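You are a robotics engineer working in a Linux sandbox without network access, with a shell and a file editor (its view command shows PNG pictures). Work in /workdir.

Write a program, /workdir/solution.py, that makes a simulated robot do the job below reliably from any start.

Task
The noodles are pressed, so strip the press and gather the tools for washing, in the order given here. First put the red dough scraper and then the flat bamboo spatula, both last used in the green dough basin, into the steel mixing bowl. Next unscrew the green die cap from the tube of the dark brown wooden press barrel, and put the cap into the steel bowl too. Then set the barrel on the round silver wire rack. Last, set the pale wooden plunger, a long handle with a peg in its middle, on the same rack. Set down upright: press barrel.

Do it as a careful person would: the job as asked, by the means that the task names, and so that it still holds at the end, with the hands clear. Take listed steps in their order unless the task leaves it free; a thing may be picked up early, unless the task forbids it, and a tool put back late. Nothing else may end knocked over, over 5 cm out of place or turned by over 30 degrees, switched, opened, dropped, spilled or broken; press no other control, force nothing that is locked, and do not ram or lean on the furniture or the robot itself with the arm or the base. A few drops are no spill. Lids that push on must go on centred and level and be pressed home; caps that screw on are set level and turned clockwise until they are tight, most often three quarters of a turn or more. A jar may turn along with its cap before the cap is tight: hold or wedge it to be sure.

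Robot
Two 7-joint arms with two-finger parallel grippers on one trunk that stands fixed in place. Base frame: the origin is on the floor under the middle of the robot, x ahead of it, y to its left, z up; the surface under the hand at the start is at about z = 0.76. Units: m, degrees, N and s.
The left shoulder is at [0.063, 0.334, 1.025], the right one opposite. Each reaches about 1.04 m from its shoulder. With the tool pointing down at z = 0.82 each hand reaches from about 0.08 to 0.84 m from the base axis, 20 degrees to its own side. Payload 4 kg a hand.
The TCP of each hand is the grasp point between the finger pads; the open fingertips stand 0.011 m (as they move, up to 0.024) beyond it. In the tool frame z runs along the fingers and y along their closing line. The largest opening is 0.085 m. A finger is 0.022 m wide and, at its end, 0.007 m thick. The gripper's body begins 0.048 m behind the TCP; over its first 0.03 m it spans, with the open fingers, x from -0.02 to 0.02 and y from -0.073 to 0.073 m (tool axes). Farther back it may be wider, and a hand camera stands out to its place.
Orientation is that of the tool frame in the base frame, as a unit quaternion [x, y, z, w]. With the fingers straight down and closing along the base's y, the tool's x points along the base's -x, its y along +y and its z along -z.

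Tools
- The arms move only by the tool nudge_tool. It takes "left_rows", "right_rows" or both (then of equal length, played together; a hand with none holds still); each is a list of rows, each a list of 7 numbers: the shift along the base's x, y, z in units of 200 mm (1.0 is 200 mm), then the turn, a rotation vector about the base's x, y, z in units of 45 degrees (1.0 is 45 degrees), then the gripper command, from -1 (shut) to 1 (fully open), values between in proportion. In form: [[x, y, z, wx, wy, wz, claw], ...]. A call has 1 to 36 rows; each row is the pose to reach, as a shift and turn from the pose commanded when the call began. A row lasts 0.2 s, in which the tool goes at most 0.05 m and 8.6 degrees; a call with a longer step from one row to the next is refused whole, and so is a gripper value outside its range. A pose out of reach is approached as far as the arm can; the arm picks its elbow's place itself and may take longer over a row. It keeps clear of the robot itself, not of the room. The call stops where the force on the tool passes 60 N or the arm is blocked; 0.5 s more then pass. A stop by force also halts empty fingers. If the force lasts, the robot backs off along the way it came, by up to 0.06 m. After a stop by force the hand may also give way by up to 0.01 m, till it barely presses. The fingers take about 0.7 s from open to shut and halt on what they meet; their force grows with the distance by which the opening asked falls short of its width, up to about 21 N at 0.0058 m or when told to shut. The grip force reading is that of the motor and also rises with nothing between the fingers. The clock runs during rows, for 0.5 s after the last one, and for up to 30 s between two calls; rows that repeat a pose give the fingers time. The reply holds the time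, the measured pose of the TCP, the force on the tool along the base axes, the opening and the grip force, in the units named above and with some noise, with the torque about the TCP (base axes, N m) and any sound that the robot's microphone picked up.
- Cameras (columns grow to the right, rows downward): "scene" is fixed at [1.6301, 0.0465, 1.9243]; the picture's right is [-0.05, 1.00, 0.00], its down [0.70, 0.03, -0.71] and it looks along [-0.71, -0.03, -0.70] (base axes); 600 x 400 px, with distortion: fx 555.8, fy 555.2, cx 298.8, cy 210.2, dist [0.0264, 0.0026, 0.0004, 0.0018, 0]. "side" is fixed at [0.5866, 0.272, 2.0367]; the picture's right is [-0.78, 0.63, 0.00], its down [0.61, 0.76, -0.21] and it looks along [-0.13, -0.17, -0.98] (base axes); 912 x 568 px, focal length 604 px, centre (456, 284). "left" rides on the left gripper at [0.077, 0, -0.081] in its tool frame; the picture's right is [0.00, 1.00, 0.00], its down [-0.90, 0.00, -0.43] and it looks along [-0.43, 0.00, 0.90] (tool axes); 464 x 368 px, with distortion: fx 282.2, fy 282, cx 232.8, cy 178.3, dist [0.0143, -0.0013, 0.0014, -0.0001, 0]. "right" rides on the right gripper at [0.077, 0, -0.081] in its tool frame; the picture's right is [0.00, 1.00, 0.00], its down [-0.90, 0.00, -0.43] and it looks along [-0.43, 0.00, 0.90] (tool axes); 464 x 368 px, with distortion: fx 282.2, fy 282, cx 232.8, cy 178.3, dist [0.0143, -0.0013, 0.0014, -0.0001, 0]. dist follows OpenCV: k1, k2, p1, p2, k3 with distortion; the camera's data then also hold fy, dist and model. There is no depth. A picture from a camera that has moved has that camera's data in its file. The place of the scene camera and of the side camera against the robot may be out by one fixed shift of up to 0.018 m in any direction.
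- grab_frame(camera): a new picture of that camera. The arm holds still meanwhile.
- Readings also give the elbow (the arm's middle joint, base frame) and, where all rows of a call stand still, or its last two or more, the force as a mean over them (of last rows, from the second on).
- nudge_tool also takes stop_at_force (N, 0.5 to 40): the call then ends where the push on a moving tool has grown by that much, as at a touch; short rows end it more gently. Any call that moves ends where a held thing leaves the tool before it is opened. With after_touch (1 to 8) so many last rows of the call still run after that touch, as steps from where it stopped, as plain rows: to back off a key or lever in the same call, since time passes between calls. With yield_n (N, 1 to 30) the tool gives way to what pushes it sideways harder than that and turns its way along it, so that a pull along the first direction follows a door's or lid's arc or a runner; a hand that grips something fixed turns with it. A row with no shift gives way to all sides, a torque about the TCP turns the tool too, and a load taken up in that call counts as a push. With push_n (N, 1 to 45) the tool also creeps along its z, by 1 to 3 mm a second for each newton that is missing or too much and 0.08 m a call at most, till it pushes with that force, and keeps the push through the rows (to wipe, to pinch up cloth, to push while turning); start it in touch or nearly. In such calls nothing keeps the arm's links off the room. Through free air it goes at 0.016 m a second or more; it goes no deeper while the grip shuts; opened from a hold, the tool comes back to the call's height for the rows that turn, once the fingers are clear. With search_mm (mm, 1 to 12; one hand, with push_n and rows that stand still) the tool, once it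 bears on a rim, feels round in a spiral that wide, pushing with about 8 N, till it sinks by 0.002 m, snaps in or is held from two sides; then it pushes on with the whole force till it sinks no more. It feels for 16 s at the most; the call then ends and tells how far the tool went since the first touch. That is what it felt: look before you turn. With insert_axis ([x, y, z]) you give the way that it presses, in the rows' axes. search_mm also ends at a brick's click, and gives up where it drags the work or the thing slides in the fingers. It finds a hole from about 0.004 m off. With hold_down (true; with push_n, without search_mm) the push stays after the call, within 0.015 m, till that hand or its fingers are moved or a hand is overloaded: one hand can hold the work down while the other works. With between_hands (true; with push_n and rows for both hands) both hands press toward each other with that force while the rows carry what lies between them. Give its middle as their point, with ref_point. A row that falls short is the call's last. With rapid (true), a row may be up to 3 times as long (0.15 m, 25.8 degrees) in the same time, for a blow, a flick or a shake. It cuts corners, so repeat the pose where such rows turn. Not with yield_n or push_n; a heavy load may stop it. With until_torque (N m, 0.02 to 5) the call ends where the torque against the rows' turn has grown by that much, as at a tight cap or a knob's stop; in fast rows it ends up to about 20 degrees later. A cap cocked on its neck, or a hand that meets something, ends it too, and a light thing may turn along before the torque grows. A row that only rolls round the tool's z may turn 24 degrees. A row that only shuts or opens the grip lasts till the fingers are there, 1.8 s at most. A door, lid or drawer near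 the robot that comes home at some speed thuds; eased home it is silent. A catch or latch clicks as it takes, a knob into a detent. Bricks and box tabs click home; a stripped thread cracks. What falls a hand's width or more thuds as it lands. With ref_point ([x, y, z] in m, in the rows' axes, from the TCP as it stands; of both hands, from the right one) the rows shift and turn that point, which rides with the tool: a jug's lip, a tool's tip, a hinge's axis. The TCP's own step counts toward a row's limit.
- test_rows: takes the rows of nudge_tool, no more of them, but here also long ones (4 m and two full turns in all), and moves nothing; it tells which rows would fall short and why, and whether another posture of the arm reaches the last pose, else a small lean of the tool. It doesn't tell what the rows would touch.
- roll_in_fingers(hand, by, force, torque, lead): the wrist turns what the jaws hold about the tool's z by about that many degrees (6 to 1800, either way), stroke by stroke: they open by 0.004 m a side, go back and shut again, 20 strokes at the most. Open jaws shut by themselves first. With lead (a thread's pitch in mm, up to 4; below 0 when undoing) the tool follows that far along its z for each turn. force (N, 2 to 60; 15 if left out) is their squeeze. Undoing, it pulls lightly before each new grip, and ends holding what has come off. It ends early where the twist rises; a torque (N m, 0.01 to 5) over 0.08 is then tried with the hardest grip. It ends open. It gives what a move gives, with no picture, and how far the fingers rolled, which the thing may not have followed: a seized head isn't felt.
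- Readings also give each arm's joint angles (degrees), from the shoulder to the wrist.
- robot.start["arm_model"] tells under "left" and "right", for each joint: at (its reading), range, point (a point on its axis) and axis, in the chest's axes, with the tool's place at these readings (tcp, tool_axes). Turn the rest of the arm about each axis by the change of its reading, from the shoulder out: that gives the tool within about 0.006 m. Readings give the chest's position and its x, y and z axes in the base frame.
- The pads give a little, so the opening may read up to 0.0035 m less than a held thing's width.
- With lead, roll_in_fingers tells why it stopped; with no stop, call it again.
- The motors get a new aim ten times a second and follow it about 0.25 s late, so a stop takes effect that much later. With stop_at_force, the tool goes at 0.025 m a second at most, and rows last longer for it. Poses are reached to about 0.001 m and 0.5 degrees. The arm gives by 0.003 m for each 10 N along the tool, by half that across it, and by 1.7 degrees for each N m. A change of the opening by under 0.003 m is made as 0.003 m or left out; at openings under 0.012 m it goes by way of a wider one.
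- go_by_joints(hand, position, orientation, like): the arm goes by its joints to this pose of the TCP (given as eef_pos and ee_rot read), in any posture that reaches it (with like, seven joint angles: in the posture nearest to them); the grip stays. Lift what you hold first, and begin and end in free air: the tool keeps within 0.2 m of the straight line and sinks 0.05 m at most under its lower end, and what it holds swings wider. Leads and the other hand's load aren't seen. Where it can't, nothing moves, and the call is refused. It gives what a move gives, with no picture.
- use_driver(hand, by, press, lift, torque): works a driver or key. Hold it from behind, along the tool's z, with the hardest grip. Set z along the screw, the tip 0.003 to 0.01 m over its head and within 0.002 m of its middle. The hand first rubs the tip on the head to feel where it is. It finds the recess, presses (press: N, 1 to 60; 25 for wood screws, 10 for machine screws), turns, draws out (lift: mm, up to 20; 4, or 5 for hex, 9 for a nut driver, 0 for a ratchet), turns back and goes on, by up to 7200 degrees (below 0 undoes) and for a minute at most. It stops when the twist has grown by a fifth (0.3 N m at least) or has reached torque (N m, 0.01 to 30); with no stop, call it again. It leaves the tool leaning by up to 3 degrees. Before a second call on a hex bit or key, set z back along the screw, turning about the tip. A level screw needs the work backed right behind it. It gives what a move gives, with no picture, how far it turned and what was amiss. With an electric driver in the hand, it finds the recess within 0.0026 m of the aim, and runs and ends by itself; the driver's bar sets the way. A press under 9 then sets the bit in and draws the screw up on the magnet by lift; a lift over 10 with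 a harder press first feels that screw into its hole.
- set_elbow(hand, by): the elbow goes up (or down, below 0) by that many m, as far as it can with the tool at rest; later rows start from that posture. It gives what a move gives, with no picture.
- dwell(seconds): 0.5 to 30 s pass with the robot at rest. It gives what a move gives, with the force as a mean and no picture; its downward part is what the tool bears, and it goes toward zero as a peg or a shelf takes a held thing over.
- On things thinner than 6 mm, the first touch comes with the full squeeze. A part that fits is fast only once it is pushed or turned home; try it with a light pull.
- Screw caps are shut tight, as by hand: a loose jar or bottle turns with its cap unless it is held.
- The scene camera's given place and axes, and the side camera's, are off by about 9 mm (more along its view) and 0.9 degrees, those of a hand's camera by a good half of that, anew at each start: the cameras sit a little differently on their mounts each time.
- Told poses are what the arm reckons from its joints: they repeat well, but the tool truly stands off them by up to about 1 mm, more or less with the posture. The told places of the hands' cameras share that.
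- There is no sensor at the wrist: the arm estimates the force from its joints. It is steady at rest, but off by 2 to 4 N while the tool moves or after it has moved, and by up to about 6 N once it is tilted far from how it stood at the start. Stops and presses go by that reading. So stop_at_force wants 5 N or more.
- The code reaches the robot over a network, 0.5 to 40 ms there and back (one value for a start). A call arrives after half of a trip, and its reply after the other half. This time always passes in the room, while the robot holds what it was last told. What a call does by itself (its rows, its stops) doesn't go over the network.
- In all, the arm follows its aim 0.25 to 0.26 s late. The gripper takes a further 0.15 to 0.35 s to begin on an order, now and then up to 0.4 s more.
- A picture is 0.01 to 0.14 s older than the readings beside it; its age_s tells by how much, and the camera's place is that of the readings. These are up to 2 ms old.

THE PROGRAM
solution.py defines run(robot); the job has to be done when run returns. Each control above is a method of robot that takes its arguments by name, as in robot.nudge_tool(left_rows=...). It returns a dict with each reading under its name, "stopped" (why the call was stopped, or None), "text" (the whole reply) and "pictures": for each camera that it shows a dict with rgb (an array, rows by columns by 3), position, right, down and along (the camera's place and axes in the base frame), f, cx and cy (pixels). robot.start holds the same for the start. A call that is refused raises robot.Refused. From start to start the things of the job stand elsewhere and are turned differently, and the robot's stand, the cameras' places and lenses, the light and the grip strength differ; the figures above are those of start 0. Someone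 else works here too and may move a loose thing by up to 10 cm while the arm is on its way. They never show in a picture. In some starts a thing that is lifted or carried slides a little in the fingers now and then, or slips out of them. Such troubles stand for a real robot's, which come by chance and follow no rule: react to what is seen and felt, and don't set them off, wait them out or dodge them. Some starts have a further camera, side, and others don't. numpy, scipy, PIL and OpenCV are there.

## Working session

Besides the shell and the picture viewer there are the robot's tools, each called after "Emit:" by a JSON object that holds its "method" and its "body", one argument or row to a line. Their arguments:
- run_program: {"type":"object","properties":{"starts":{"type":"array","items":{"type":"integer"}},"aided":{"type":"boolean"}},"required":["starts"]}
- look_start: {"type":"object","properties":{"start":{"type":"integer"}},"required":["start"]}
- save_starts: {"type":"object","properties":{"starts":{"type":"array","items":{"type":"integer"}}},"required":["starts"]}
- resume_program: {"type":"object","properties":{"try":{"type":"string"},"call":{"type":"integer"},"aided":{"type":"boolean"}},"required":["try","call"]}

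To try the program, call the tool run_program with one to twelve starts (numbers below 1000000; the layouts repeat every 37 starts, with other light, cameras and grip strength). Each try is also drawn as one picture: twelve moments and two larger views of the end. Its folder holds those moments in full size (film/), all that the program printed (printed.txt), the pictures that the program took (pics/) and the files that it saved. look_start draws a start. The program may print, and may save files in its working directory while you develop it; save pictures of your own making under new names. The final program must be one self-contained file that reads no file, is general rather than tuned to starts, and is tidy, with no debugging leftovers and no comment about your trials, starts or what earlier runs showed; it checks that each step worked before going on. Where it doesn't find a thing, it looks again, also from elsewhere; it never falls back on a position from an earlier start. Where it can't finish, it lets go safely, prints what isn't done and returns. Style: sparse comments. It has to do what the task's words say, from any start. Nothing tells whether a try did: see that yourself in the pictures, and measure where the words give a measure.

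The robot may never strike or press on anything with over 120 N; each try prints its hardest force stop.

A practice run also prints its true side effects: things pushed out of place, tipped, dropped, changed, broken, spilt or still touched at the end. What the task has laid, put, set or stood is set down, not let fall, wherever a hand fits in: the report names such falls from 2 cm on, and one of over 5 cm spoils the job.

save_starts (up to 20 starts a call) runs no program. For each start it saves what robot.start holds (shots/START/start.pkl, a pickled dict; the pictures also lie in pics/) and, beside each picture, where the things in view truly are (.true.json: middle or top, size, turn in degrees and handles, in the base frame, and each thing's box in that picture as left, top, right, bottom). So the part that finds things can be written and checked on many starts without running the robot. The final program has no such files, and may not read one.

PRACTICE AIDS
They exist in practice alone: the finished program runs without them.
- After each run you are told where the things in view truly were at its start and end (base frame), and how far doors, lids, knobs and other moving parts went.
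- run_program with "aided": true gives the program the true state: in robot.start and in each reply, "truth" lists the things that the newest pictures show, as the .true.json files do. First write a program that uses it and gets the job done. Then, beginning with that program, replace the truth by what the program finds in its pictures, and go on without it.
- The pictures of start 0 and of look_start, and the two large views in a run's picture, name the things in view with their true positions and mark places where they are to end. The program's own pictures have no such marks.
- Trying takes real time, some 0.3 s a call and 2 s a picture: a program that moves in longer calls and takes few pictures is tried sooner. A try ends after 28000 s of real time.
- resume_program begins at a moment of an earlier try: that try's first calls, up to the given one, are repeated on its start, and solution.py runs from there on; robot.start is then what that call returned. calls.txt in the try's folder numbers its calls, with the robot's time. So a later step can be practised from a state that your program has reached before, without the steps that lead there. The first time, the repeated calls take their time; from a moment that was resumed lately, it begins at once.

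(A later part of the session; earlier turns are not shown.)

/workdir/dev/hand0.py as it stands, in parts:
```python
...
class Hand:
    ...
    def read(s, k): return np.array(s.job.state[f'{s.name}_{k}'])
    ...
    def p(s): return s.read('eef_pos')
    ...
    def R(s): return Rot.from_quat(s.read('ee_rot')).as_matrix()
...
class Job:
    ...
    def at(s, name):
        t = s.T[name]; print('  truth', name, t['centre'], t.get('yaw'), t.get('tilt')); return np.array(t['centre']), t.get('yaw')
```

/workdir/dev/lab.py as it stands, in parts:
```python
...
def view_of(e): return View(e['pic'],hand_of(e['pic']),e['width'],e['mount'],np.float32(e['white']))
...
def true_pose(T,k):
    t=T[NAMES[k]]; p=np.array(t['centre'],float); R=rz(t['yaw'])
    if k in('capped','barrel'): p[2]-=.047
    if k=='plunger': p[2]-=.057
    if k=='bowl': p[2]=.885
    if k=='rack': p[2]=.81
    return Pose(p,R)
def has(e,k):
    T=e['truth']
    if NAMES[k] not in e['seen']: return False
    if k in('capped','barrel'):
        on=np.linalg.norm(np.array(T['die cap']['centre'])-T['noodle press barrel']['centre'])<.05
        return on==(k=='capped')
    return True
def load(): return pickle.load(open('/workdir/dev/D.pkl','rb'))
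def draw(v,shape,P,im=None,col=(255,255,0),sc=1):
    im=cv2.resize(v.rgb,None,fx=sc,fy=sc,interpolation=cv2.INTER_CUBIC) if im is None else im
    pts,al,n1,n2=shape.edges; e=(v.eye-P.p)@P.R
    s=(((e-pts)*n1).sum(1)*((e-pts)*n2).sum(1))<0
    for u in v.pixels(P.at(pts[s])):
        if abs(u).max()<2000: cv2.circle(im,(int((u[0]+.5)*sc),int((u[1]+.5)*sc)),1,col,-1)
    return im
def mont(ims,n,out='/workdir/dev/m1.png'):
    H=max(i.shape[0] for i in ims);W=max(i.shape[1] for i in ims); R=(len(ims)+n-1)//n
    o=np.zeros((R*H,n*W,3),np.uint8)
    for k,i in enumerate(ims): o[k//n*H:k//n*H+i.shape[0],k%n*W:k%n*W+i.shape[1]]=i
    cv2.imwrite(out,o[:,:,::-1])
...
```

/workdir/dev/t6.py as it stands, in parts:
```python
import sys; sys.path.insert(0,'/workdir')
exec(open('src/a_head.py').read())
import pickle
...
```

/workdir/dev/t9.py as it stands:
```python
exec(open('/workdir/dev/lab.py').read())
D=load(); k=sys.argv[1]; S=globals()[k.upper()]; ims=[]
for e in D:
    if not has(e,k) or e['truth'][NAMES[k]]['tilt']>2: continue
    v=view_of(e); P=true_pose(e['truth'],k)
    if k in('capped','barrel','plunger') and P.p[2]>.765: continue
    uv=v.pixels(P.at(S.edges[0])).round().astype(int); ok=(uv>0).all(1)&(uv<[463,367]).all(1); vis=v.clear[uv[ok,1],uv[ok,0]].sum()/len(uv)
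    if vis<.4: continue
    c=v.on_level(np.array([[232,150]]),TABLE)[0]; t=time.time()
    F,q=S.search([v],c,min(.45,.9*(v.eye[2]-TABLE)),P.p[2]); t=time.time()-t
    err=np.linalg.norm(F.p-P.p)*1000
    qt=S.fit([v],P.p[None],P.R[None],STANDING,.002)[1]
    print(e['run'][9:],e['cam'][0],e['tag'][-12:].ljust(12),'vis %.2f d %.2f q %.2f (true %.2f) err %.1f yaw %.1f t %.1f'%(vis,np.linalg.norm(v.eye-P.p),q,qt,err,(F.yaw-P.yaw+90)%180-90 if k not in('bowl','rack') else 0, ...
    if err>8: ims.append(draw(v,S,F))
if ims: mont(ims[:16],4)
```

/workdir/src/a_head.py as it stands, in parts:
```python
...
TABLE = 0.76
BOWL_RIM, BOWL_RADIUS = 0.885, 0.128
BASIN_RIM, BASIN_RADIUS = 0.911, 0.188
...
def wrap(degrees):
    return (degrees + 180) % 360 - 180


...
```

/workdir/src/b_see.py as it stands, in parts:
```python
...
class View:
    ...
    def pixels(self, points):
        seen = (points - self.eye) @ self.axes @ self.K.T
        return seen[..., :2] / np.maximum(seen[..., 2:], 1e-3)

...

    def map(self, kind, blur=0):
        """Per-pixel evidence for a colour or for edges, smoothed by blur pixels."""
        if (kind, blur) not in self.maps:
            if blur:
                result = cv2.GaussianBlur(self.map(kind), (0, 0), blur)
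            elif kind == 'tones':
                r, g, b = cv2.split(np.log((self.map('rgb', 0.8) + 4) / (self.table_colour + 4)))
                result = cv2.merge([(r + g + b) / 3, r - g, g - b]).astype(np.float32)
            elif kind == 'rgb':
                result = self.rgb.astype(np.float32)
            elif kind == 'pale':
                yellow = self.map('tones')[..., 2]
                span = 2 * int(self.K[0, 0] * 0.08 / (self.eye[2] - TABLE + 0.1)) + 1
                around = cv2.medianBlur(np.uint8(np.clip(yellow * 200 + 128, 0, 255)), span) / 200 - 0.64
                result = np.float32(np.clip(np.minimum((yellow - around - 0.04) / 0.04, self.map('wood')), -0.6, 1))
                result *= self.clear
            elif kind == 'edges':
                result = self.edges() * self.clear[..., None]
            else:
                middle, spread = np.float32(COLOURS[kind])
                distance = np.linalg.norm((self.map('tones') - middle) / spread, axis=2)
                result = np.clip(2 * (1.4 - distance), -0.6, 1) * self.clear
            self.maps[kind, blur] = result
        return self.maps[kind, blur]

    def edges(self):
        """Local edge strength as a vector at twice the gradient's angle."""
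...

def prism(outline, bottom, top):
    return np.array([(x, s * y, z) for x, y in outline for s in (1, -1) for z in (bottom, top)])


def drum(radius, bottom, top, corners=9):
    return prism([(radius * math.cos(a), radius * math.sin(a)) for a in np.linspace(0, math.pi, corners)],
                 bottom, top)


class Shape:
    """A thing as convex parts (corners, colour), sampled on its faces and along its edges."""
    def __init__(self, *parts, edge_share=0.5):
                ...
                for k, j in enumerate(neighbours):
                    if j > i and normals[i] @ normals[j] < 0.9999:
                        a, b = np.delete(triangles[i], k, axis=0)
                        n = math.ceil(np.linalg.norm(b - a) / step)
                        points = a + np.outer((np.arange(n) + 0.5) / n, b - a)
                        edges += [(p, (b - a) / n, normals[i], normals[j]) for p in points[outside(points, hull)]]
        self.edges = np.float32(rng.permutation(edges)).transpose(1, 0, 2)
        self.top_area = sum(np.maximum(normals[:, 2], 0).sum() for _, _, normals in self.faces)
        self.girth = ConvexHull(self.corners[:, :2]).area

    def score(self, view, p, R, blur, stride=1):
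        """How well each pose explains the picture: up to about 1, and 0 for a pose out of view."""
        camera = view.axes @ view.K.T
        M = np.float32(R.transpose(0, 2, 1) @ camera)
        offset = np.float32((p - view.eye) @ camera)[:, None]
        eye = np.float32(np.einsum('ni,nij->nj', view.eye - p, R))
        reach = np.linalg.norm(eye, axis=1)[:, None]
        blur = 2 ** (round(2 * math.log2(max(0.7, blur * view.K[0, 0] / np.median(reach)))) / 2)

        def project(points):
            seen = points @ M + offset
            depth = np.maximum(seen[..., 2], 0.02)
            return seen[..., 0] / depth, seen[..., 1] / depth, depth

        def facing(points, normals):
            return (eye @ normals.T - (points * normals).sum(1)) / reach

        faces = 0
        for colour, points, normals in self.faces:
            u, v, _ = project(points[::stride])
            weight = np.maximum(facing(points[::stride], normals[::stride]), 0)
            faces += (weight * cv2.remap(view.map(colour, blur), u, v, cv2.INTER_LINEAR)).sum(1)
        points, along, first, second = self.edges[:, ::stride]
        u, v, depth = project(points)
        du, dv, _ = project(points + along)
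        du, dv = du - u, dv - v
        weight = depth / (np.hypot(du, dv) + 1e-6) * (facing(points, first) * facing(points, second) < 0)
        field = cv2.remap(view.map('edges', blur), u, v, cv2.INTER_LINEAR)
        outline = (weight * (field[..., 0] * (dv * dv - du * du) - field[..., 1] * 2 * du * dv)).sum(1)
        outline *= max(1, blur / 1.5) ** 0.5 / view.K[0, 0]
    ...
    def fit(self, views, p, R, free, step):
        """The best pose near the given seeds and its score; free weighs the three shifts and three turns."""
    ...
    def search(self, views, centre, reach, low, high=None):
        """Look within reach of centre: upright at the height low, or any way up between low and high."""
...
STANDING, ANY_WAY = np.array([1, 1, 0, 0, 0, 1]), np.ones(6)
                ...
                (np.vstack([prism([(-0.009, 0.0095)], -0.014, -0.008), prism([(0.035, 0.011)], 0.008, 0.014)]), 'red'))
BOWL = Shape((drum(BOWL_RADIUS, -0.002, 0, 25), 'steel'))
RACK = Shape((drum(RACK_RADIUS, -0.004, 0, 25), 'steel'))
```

View /workdir/dev/m_capped.png

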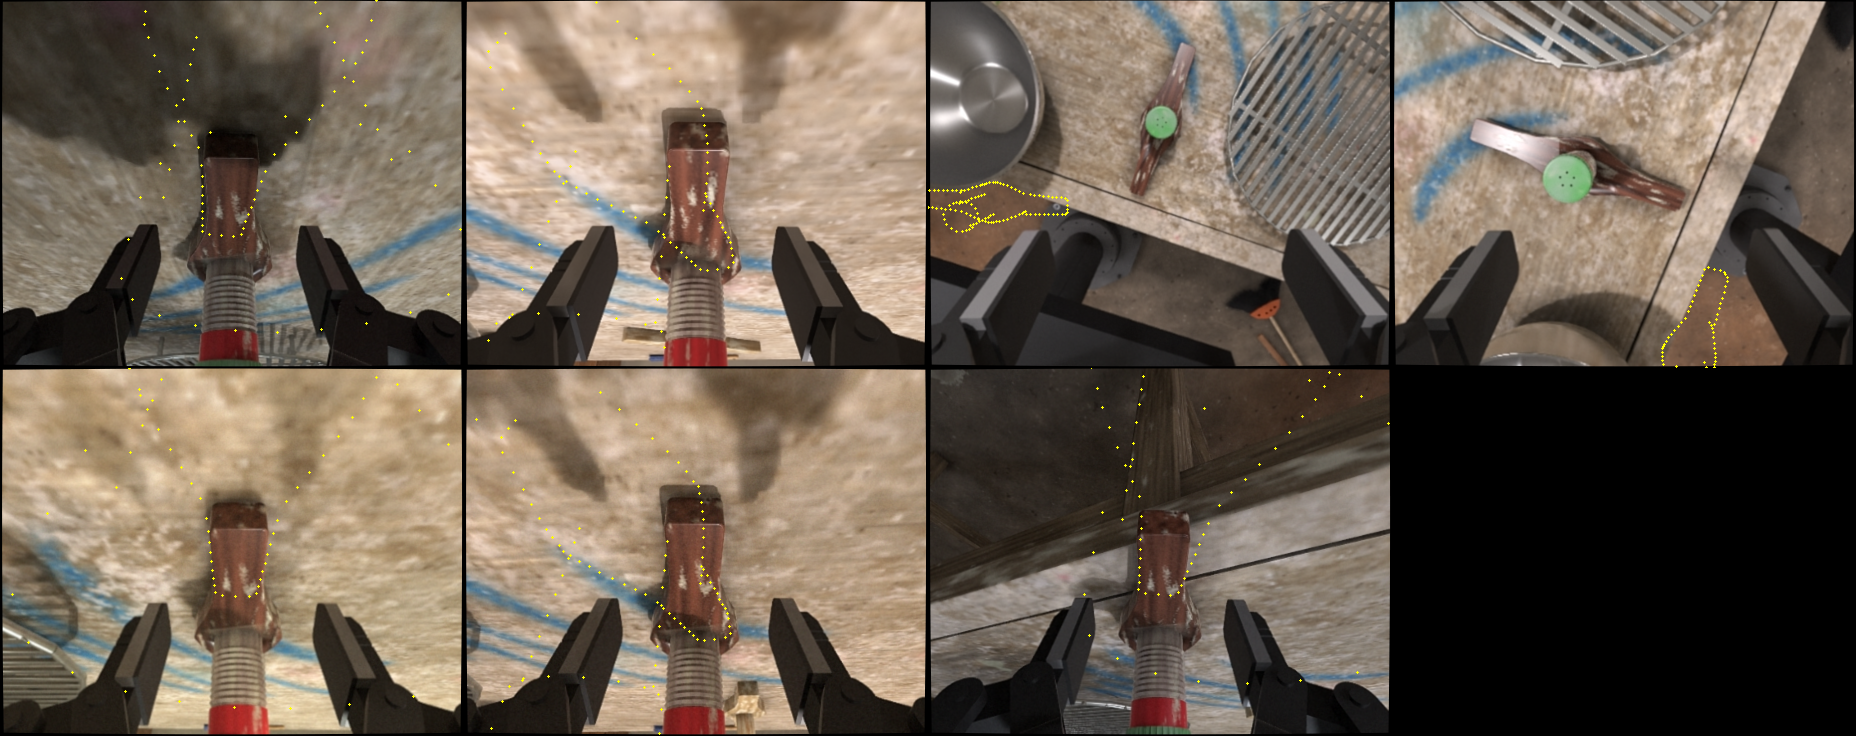

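```bash
cd /workdir; cat > dev/t10.py <<'EOF'
exec(open('/workdir/dev/lab.py').read())
D=load()
for k,rads,zs in(('bowl',(.124,.126,.128,.130),(.88,.885)),('rack',(.186,.19,.193),(.805,.81))):
  for r in rads:
    for z in zs:
        S=Shape((drum(r,-.002,0,25),'steel')); E=[];Q=[]
        for e in D[::2]:
            if not has(e,k) or e['tag']=='hold': continue
            v=view_of(e); P=true_pose(e['truth'],k); P.p[2]=z
            uv=v.pixels(P.at(S.edges[0])).round().astype(int); ok=(uv>0).all(1)&(uv<[463,367]).all(1); vis=v.clear[uv[ok,1],uv[ok,0]].sum()/len(uv)
            if vis<.5: continue
            F,q=S.fit([v],P.p[None],P.R[None],STANDING,.004); E.append((F.p-P.p)[:2]*1000); Q.append(q)
        print(k,r,z,np.mean(E,0),np.std(E,0),np.mean(Q).round(3),len(E))
EOF
python dev/t10.py; python - <<'EOF'
import glob,json
zs=set()
for f in glob.glob('/workdir/shots/*/pics/*scene.true.json'):
    for t in json.load(open(f))['things']:
        if 'foot_top_z' in t and t['name'] in('steel mixing bowl','steaming rack','noodle press barrel','dough scraper','bamboo spatula','noodle press plunger'): zs.add((t['name'],tuple(t['foot_top_z']),tuple(t['size'])))
for z in sorted(zs): print(z)
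EOF
```

```text
bowl 0.124 0.88 [-1.109  0.126] [1.35  1.041] 0.446 27
bowl 0.124 0.885 [-0.91  -0.689] [3.134 3.116] 0.412 25
bowl 0.126 0.88 [-1.49   0.893] [3.195 3.152] 0.41 27
bowl 0.126 0.885 [-1.628  0.862] [3.694 2.763] 0.426 25
bowl 0.128 0.88 [-1.777  1.528] [3.973 3.827] 0.422 26
bowl 0.128 0.885 [-1.302  0.578] [3.215 1.993] 0.412 25
bowl 0.13 0.88 [-2.869  2.26 ] [3.728 2.737] 0.4 26
bowl 0.13 0.885 [-1.283 -0.145] [1.457 1.177] 0.425 25
rack 0.186 0.805 [-0.83   0.718] [4.211 4.904] 0.282 11
rack 0.186 0.81 [0.355 0.208] [3.209 3.259] 0.315 11
rack 0.19 0.805 [-0.631  0.319] [2.203 2.021] 0.336 11
rack 0.19 0.81 [ 0.285 -0.119] [1.225 0.689] 0.365 11
rack 0.193 0.805 [-0.2   -0.326] [1.19  0.997] 0.352 11
rack 0.193 0.81 [0.601 0.086] [2.653 2.533] 0.298 11
('bamboo spatula', (0.85, 0.859), (0.182, 0.022, 0.005))
('dough scraper', (0.844, 0.875), (0.072, 0.06, 0.03))
('noodle press barrel', (0.76, 0.854), (0.26, 0.07, 0.094))
('noodle press plunger', (0.76, 0.874), (0.26, 0.07, 0.114))
('steaming rack', (0.76, 0.811), (0.388, 0.388, 0.051))
('steel mixing bowl', (0.76, 0.885), (0.26, 0.256, 0.125))
```

```bash
cd /workdir; python - <<'EOF'
s=open('src/b_see.py').read()
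s=s.replace('''    def map(self, kind, blur=0):
        """Per-pixel evidence for a colour or for edges, smoothed by blur pixels."""
        if (kind, blur) not in self.maps:
            if blur:
''','''    def map(self, kind, blur=0, surround=0):
        """Per-pixel evidence for a colour or for edges: smoothed, and less that of the surround (pixels)."""
        if (kind, blur, surround) not in self.maps:
            if surround:
                around = np.maximum(cv2.blur(self.map(kind), (surround, surround)), 0)
                result = self.map(kind, blur) - 0.8 * around * self.clear
            elif blur:
''').replace('''            self.maps[kind, blur] = result
        return self.maps[kind, blur]''','''            self.maps[kind, blur, surround] = result
        return self.maps[kind, blur, surround]''')
s=s.replace('''        blur = 2 ** (round(2 * math.log2(max(0.7, blur * view.K[0, 0] / np.median(reach)))) / 2)
''','''        scale = view.K[0, 0] / np.median(reach)
        blur, surround = half_octave(max(0.7, blur * scale)), int(half_octave(self.surround * scale)) | 1
''').replace("view.map(colour, blur), u","view.map(colour, blur, surround), u")
s=s.replace('''        self.girth = ConvexHull(self.corners[:, :2]).area
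''','''        self.girth = ConvexHull(self.corners[:, :2]).area
        self.surround = 1.5 * float(np.ptp(self.corners[:, 1])) + 0.02
''')
s=s.replace('''def prism(''','''def half_octave(x):
    return 2 ** (round(2 * math.log2(x)) / 2)


def prism(''',1)
s=s.replace("BOWL = Shape((drum(BOWL_RADIUS, -0.002, 0, 25), 'steel'))","BOWL = Shape((drum(BOWL_RADIUS, -0.002, 0, 25), 'steel'), (drum(BOWL_RADIUS - 0.006, -0.005, -0.004, 25), None))")
open('src/b_see.py','w').write(s)
s=open('src/a_head.py').read().replace('0.885, 0.128','0.885, 0.13'); open('src/a_head.py','w').write(s)
s=open('dev/t9.py').read().replace("    if not has(e,k) or","    if e['tag']=='hold' or not has(e,k) or"); open('dev/t9.py','w').write(s)
EOF
cat > dev/t11.py <<'EOF'
exec(open('/workdir/dev/lab.py').read())
D=load(); ims=[]
for k,tag in(('scraper','dough scraper'),('spatula','bamboo spatula')):
  S=globals()[k.upper()]
  for run in sorted({e['run'] for e in D}):
    es=[e for e in D if e['run']==run and e['tag'].startswith(tag)][:3]; V=[view_of(e) for e in es]; P=true_pose(es[0]['truth'],k)
    t=time.time(); F,q=S.search(V[:2],P.p+[.03,-.02,0],.12,.765,.93); t=time.time()-t
    G,q2=S.fit(V[1:],F.p[None],F.R[None],ANY_WAY,.003)
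    H,q3=S.fit(V,F.p[None],F.R[None],ANY_WAY,.003)
    print(k,run,'t %.1f'%t,*['| q %.2f err %s yaw %.1f tilt %.0f'%(qq,((X.p-P.p)@P.R*1000).round(1),wrap(X.yaw-P.yaw),X.tilt) for X,qq in((F,q),(G,q2),(H,q3))])
    ims+=[draw(V[0],S,F),draw(V[2],S,H)]
mont([cv2.resize(i,None,fx=.7,fy=.7,interpolation=cv2.INTER_AREA) for i in ims],6,'dev/m2.png')
EOF
python dev/t11.py & (for k in capped barrel bowl rack plunger; do echo == $k; python dev/t9.py $k > /tmp/o_$k.txt; wc -l < /tmp/o_$k.txt; awk '{for(i=1;i<=NF;i++){if($i=="err")e=$(i+1); if($i=="q")q=$(i+1)}; if(e>3||q<0.25)print}' /tmp/o_$k.txt; done) > /tmp/o.txt; wait; cat /tmp/o.txt
```

```text
scraper 008_start14 t 0.7 | q 0.55 err [ 0.8  0.4 -2. ] yaw -0.1 tilt 4 | q 0.62 err [ 1.6  0.8 -3.4] yaw -2.5 tilt 8 | q 0.56 err [ 1.1  0.6 -2. ] yaw -0.3 tilt 4
scraper 008_start3 t 0.7 | q 0.54 err [ 0.5  0.  -0.2] yaw -0.7 tilt 3 | q 0.61 err [ 1.8  0.2 -3.1] yaw -3.0 tilt 7 | q 0.54 err [ 0.9 -0.1 -1.2] yaw -0.7 tilt 4
scraper 008_start32 t 0.9 | q 0.52 err [-0.   0.8 -1.6] yaw -0.4 tilt 2 | q 0.61 err [ 0.6  1.2 -3.6] yaw -2.4 tilt 8 | q 0.56 err [ 0.3  0.9 -1.9] yaw -0.2 tilt 2
scraper 008_start4 t 0.8 | q 0.48 err [-0.4  2.4 -2.1] yaw -2.3 tilt 6 | q 0.61 err [-0.4  2.  -0.2] yaw -2.3 tilt 5 | q 0.55 err [-0.6  1.6  0.2] yaw -0.4 tilt 2
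scraper 008_start5 t 0.7 | q 0.53 err [ 2.3  0.6 -0.4] yaw -1.0 tilt 3 | q 0.61 err [ 2.4  0.5 -2.3] yaw -2.5 tilt 9 | q 0.56 err [ 2.6  0.3 -0.8] yaw -0.3 tilt 3
scraper 008_start8 t 0.6 | q 0.51 err [ 1.4  0.  -0.5] yaw -0.8 tilt 3 | q 0.59 err [ 1.1 -0.2 -3.8] yaw -3.0 tilt 14 | q 0.52 err [ 1.9 -0.4 -1.7] yaw -0.2 tilt 4
spatula 008_start14 t 0.8 | q 0.40 err [-1.6  1.9 -1.6] yaw -0.0 tilt 14 | q 0.39 err [-0.6  2.1 -4.3] yaw 0.2 tilt 15 | q 0.40 err [-0.8  2.2 -2.6] yaw 0.1 tilt 15
spatula 008_start3 t 0.7 | q 0.40 err [-1.3  0.8 -0.8] yaw -0.3 tilt 13 | q 0.37 err [-0.5  0.7 -3.2] yaw -0.0 tilt 12 | q 0.38 err [-1.3  0.7 -1.3] yaw -0.3 tilt 10
spatula 008_start32 t 0.5 | q 0.40 err [-1.3 -0.5 -1.5] yaw -0.1 tilt 12 | q 0.41 err [-0.5 -0.2 -3.5] yaw 0.3 tilt 14 | q 0.40 err [-1.6 -0.2 -2. ] yaw 0.1 tilt 10
spatula 008_start4 t 1.0 | q 0.39 err [-1.8 -0.6 -0.3] yaw -0.2 tilt 19 | q 0.40 err [-1.7 -0.3  0.1] yaw 0.1 tilt 18 | q 0.39 err [-1.6 -0.3 -0.3] yaw -0.0 tilt 17
spatula 008_start5 t 0.8 | q 0.38 err [-2.6  1.6  0.3] yaw -0.3 tilt 6 | q 0.36 err [-1.6  1.7 -1.8] yaw -0.1 tilt 10 | q 0.37 err [-2.2  1.8 -0. ] yaw -0.2 tilt 10
spatula 008_start8 t 0.4 | q 0.38 err [-0.9  1.1 -0.8] yaw -0.2 tilt 16 | q 0.40 err [ 0.6  0.8 -4.7] yaw -0.2 tilt 17 | q 0.37 err [-1.2  1.  -1. ] yaw -0.2 tilt 16
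== capped
63
5 r survey       vis 1.00 d 0.63 q 0.65 (true 0.63) err 3.7 yaw -0.1 t 0.4 
5 r survey       vis 0.94 d 0.61 q 0.43 (true 0.37) err 3.4 yaw 0.2 t 0.5 
8 r survey       vis 0.44 d 0.61 q 0.36 (true 0.36) err 5.5 yaw -0.3 t 0.5 
== barrel
21
32 r cap off      vis 0.90 d 0.30 q 0.22 (true 0.27) err 1.8 yaw 0.0 t 0.3 
5 r  barrel near vis 0.89 d 0.26 q 0.46 (true 0.00) err 13.2 yaw 2.0 t 0.2 <<<
5 r rack         vis 0.83 d 0.27 q 0.22 (true 0.22) err 4.1 yaw -2.1 t 0.2 
== bowl
59
14 l bowl         vis 0.53 d 0.21 q 0.48 (true 0.43) err 3.4 yaw 0.0 t 0.3 
5 r cal          vis 0.41 d 0.48 q 0.42 (true 0.41) err 4.0 yaw 0.0 t 0.5 
8 r bowl         vis 0.55 d 0.21 q 0.32 (true 0.30) err 3.5 yaw 0.0 t 0.4 
== rack
23
14 r placed       vis 0.62 d 0.34 q 0.24 (true 0.21) err 0.8 yaw 0.0 t 0.3 
3 r placed       vis 0.62 d 0.35 q 0.22 (true 0.21) err 2.1 yaw 0.0 t 0.3 
4 r placed       vis 0.57 d 0.34 q 0.24 (true 0.21) err 0.9 yaw 0.0 t 0.3 
4 r placed       vis 0.61 d 0.35 q 0.18 (true 0.15) err 0.6 yaw 0.0 t 0.3 
== plunger
31
3 r cal          vis 0.53 d 0.60 q 0.37 (true 0.38) err 5.8 yaw 0.3 t 0.4 
8 l cal          vis 0.55 d 0.67 q 0.25 (true 0.25) err 15.8 yaw 8.6 t 0.4 <<<
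8 r cal          vis 0.65 d 0.62 q 0.34 (true 0.29) err 4.2 yaw 1.8 t 0.4 
8 r far          vis 1.00 d 0.59 q 0.55 (true 0.52) err 3.6 yaw 1.1 t 0.5 
```

```bash
cd /workdir; ls src; grep -n "left the tool" -B1 -A3 runs/008_start5/printed.txt | cut -c1-330; cat > dev/t12.py <<'EOF'
exec(open('/workdir/dev/lab.py').read())
D=load()
print('start z', min(pickle.load(open(f'shots/{s}/start.pkl','rb'))[h+'_eef_pos'][2] for s in range(37) for h in('left','right')))
for e in D:
    if e['tag']=='survey' and e['cam']=='left':
        v=view_of(e); c=np.array(e['truth']['dough basin']['centre']); out=[]
        for r in (.05,.11,.14,.16,.18):
            a=np.radians(np.arange(0,360,3)); uv=v.pixels(np.c_[c[0]+r*np.cos(a),c[1]+r*np.sin(a),0*a+.911]).round().astype(int); uv=uv[(uv>0).all(1)&(uv<[463,367]).all(1)]; uv=uv[v.clear[uv[:,1],uv[:,0]]>0]
            out.append(np.median(v.map('tones')[uv[:,1],uv[:,0]],0).round(2))
        print(e['run'],*out)
es=[e for e in D if e['run'].endswith('t32') and e['cam']=='left' and e['tag'] in('survey','cal')]
ims=[]
for e in es:
    v=view_of(e); im=cv2.resize(v.rgb,None,fx=1.4,fy=1.4,interpolation=cv2.INTER_CUBIC); im=(255*(im/255)**.7).astype(np.uint8)
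    for n,prof in(('dough basin',[(.14,.85),(.17,.905),(.188,.911)]),('steel mixing bowl',[(.057,.767),(.093,.805),(.124,.88),(.13,.885)])):
        c=e['truth'][n]['centre'] if n in e['truth'] else None
        if c is None: continue
        for r,z in prof:
            a=np.radians(np.arange(0,360,6))
            for u in v.pixels(np.c_[c[0]+r*np.cos(a),c[1]+r*np.sin(a),0*a+z]):
                if abs(u).max()<2000: cv2.circle(im,(int(u[0]*1.4),int(u[1]*1.4)),1,(255,255,0),-1)
    ims.append(im)
mont(ims,3)
EOF
python dev/t12.py
```

```text
a_head.py
b_see.py
53-  !! call 116 nudge_tool noodle press barrel [0.555, -0.149, 0.882] 169.0 -> [0.546, -0.227, 0.807] 171.0 0 L [0.3502, 0.5, 1.1502] R [0.5393, -0.2889, 0.9277]
54:  !! call 116 stopped stopped in row 6 (right hand): the held thing left the tool; the commanded pose is now the measured one
55-  rel over s barrel [ -1. -62. 120.] yaw 359 tilt 0 w 0.0 call 117
56-  truth noodle press barrel [0.546, -0.227, 0.807] 171.0 0
57-  truth noodle press barrel [0.546, -0.227, 0.807] 171.0 0
start z 1.0758
008_start14 [ 0.11 -0.08  0.1 ] [ 0.08 -0.09  0.09] [-1.46 -0.4   0.08] [-1.11 -0.38 -0.01] [-0.39 -0.23 -0.12]
008_start3 [ 0.05 -0.09  0.09] [-0.09 -0.11  0.08] [-1.38 -0.32  0.06] [-1.28 -0.34  0.02] [-0.59 -0.25 -0.11]
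008_start32 [ 0.27 -0.09  0.12] [ 0.04 -0.11  0.12] [-1.16 -0.39  0.1 ] [-0.97 -0.4   0.02] [-0.26 -0.26 -0.09]
008_start4 [ 0.31 -0.07  0.08] [ 0.18 -0.09  0.08] [-1.01 -0.35  0.05] [-0.88 -0.36 -0.  ] [-0.18 -0.23 -0.11]
008_start5 [ 0.19 -0.11  0.08] [ 0.04 -0.13  0.08] [-1.24 -0.35  0.06] [-1.06 -0.38 -0.01] [-0.41 -0.27 -0.13]
008_start8 [ 0.18 -0.09  0.08] [ 0.08 -0.11  0.08] [-1.21 -0.41  0.03] [-0.98 -0.39 -0.04] [-0.37 -0.25 -0.13]
```

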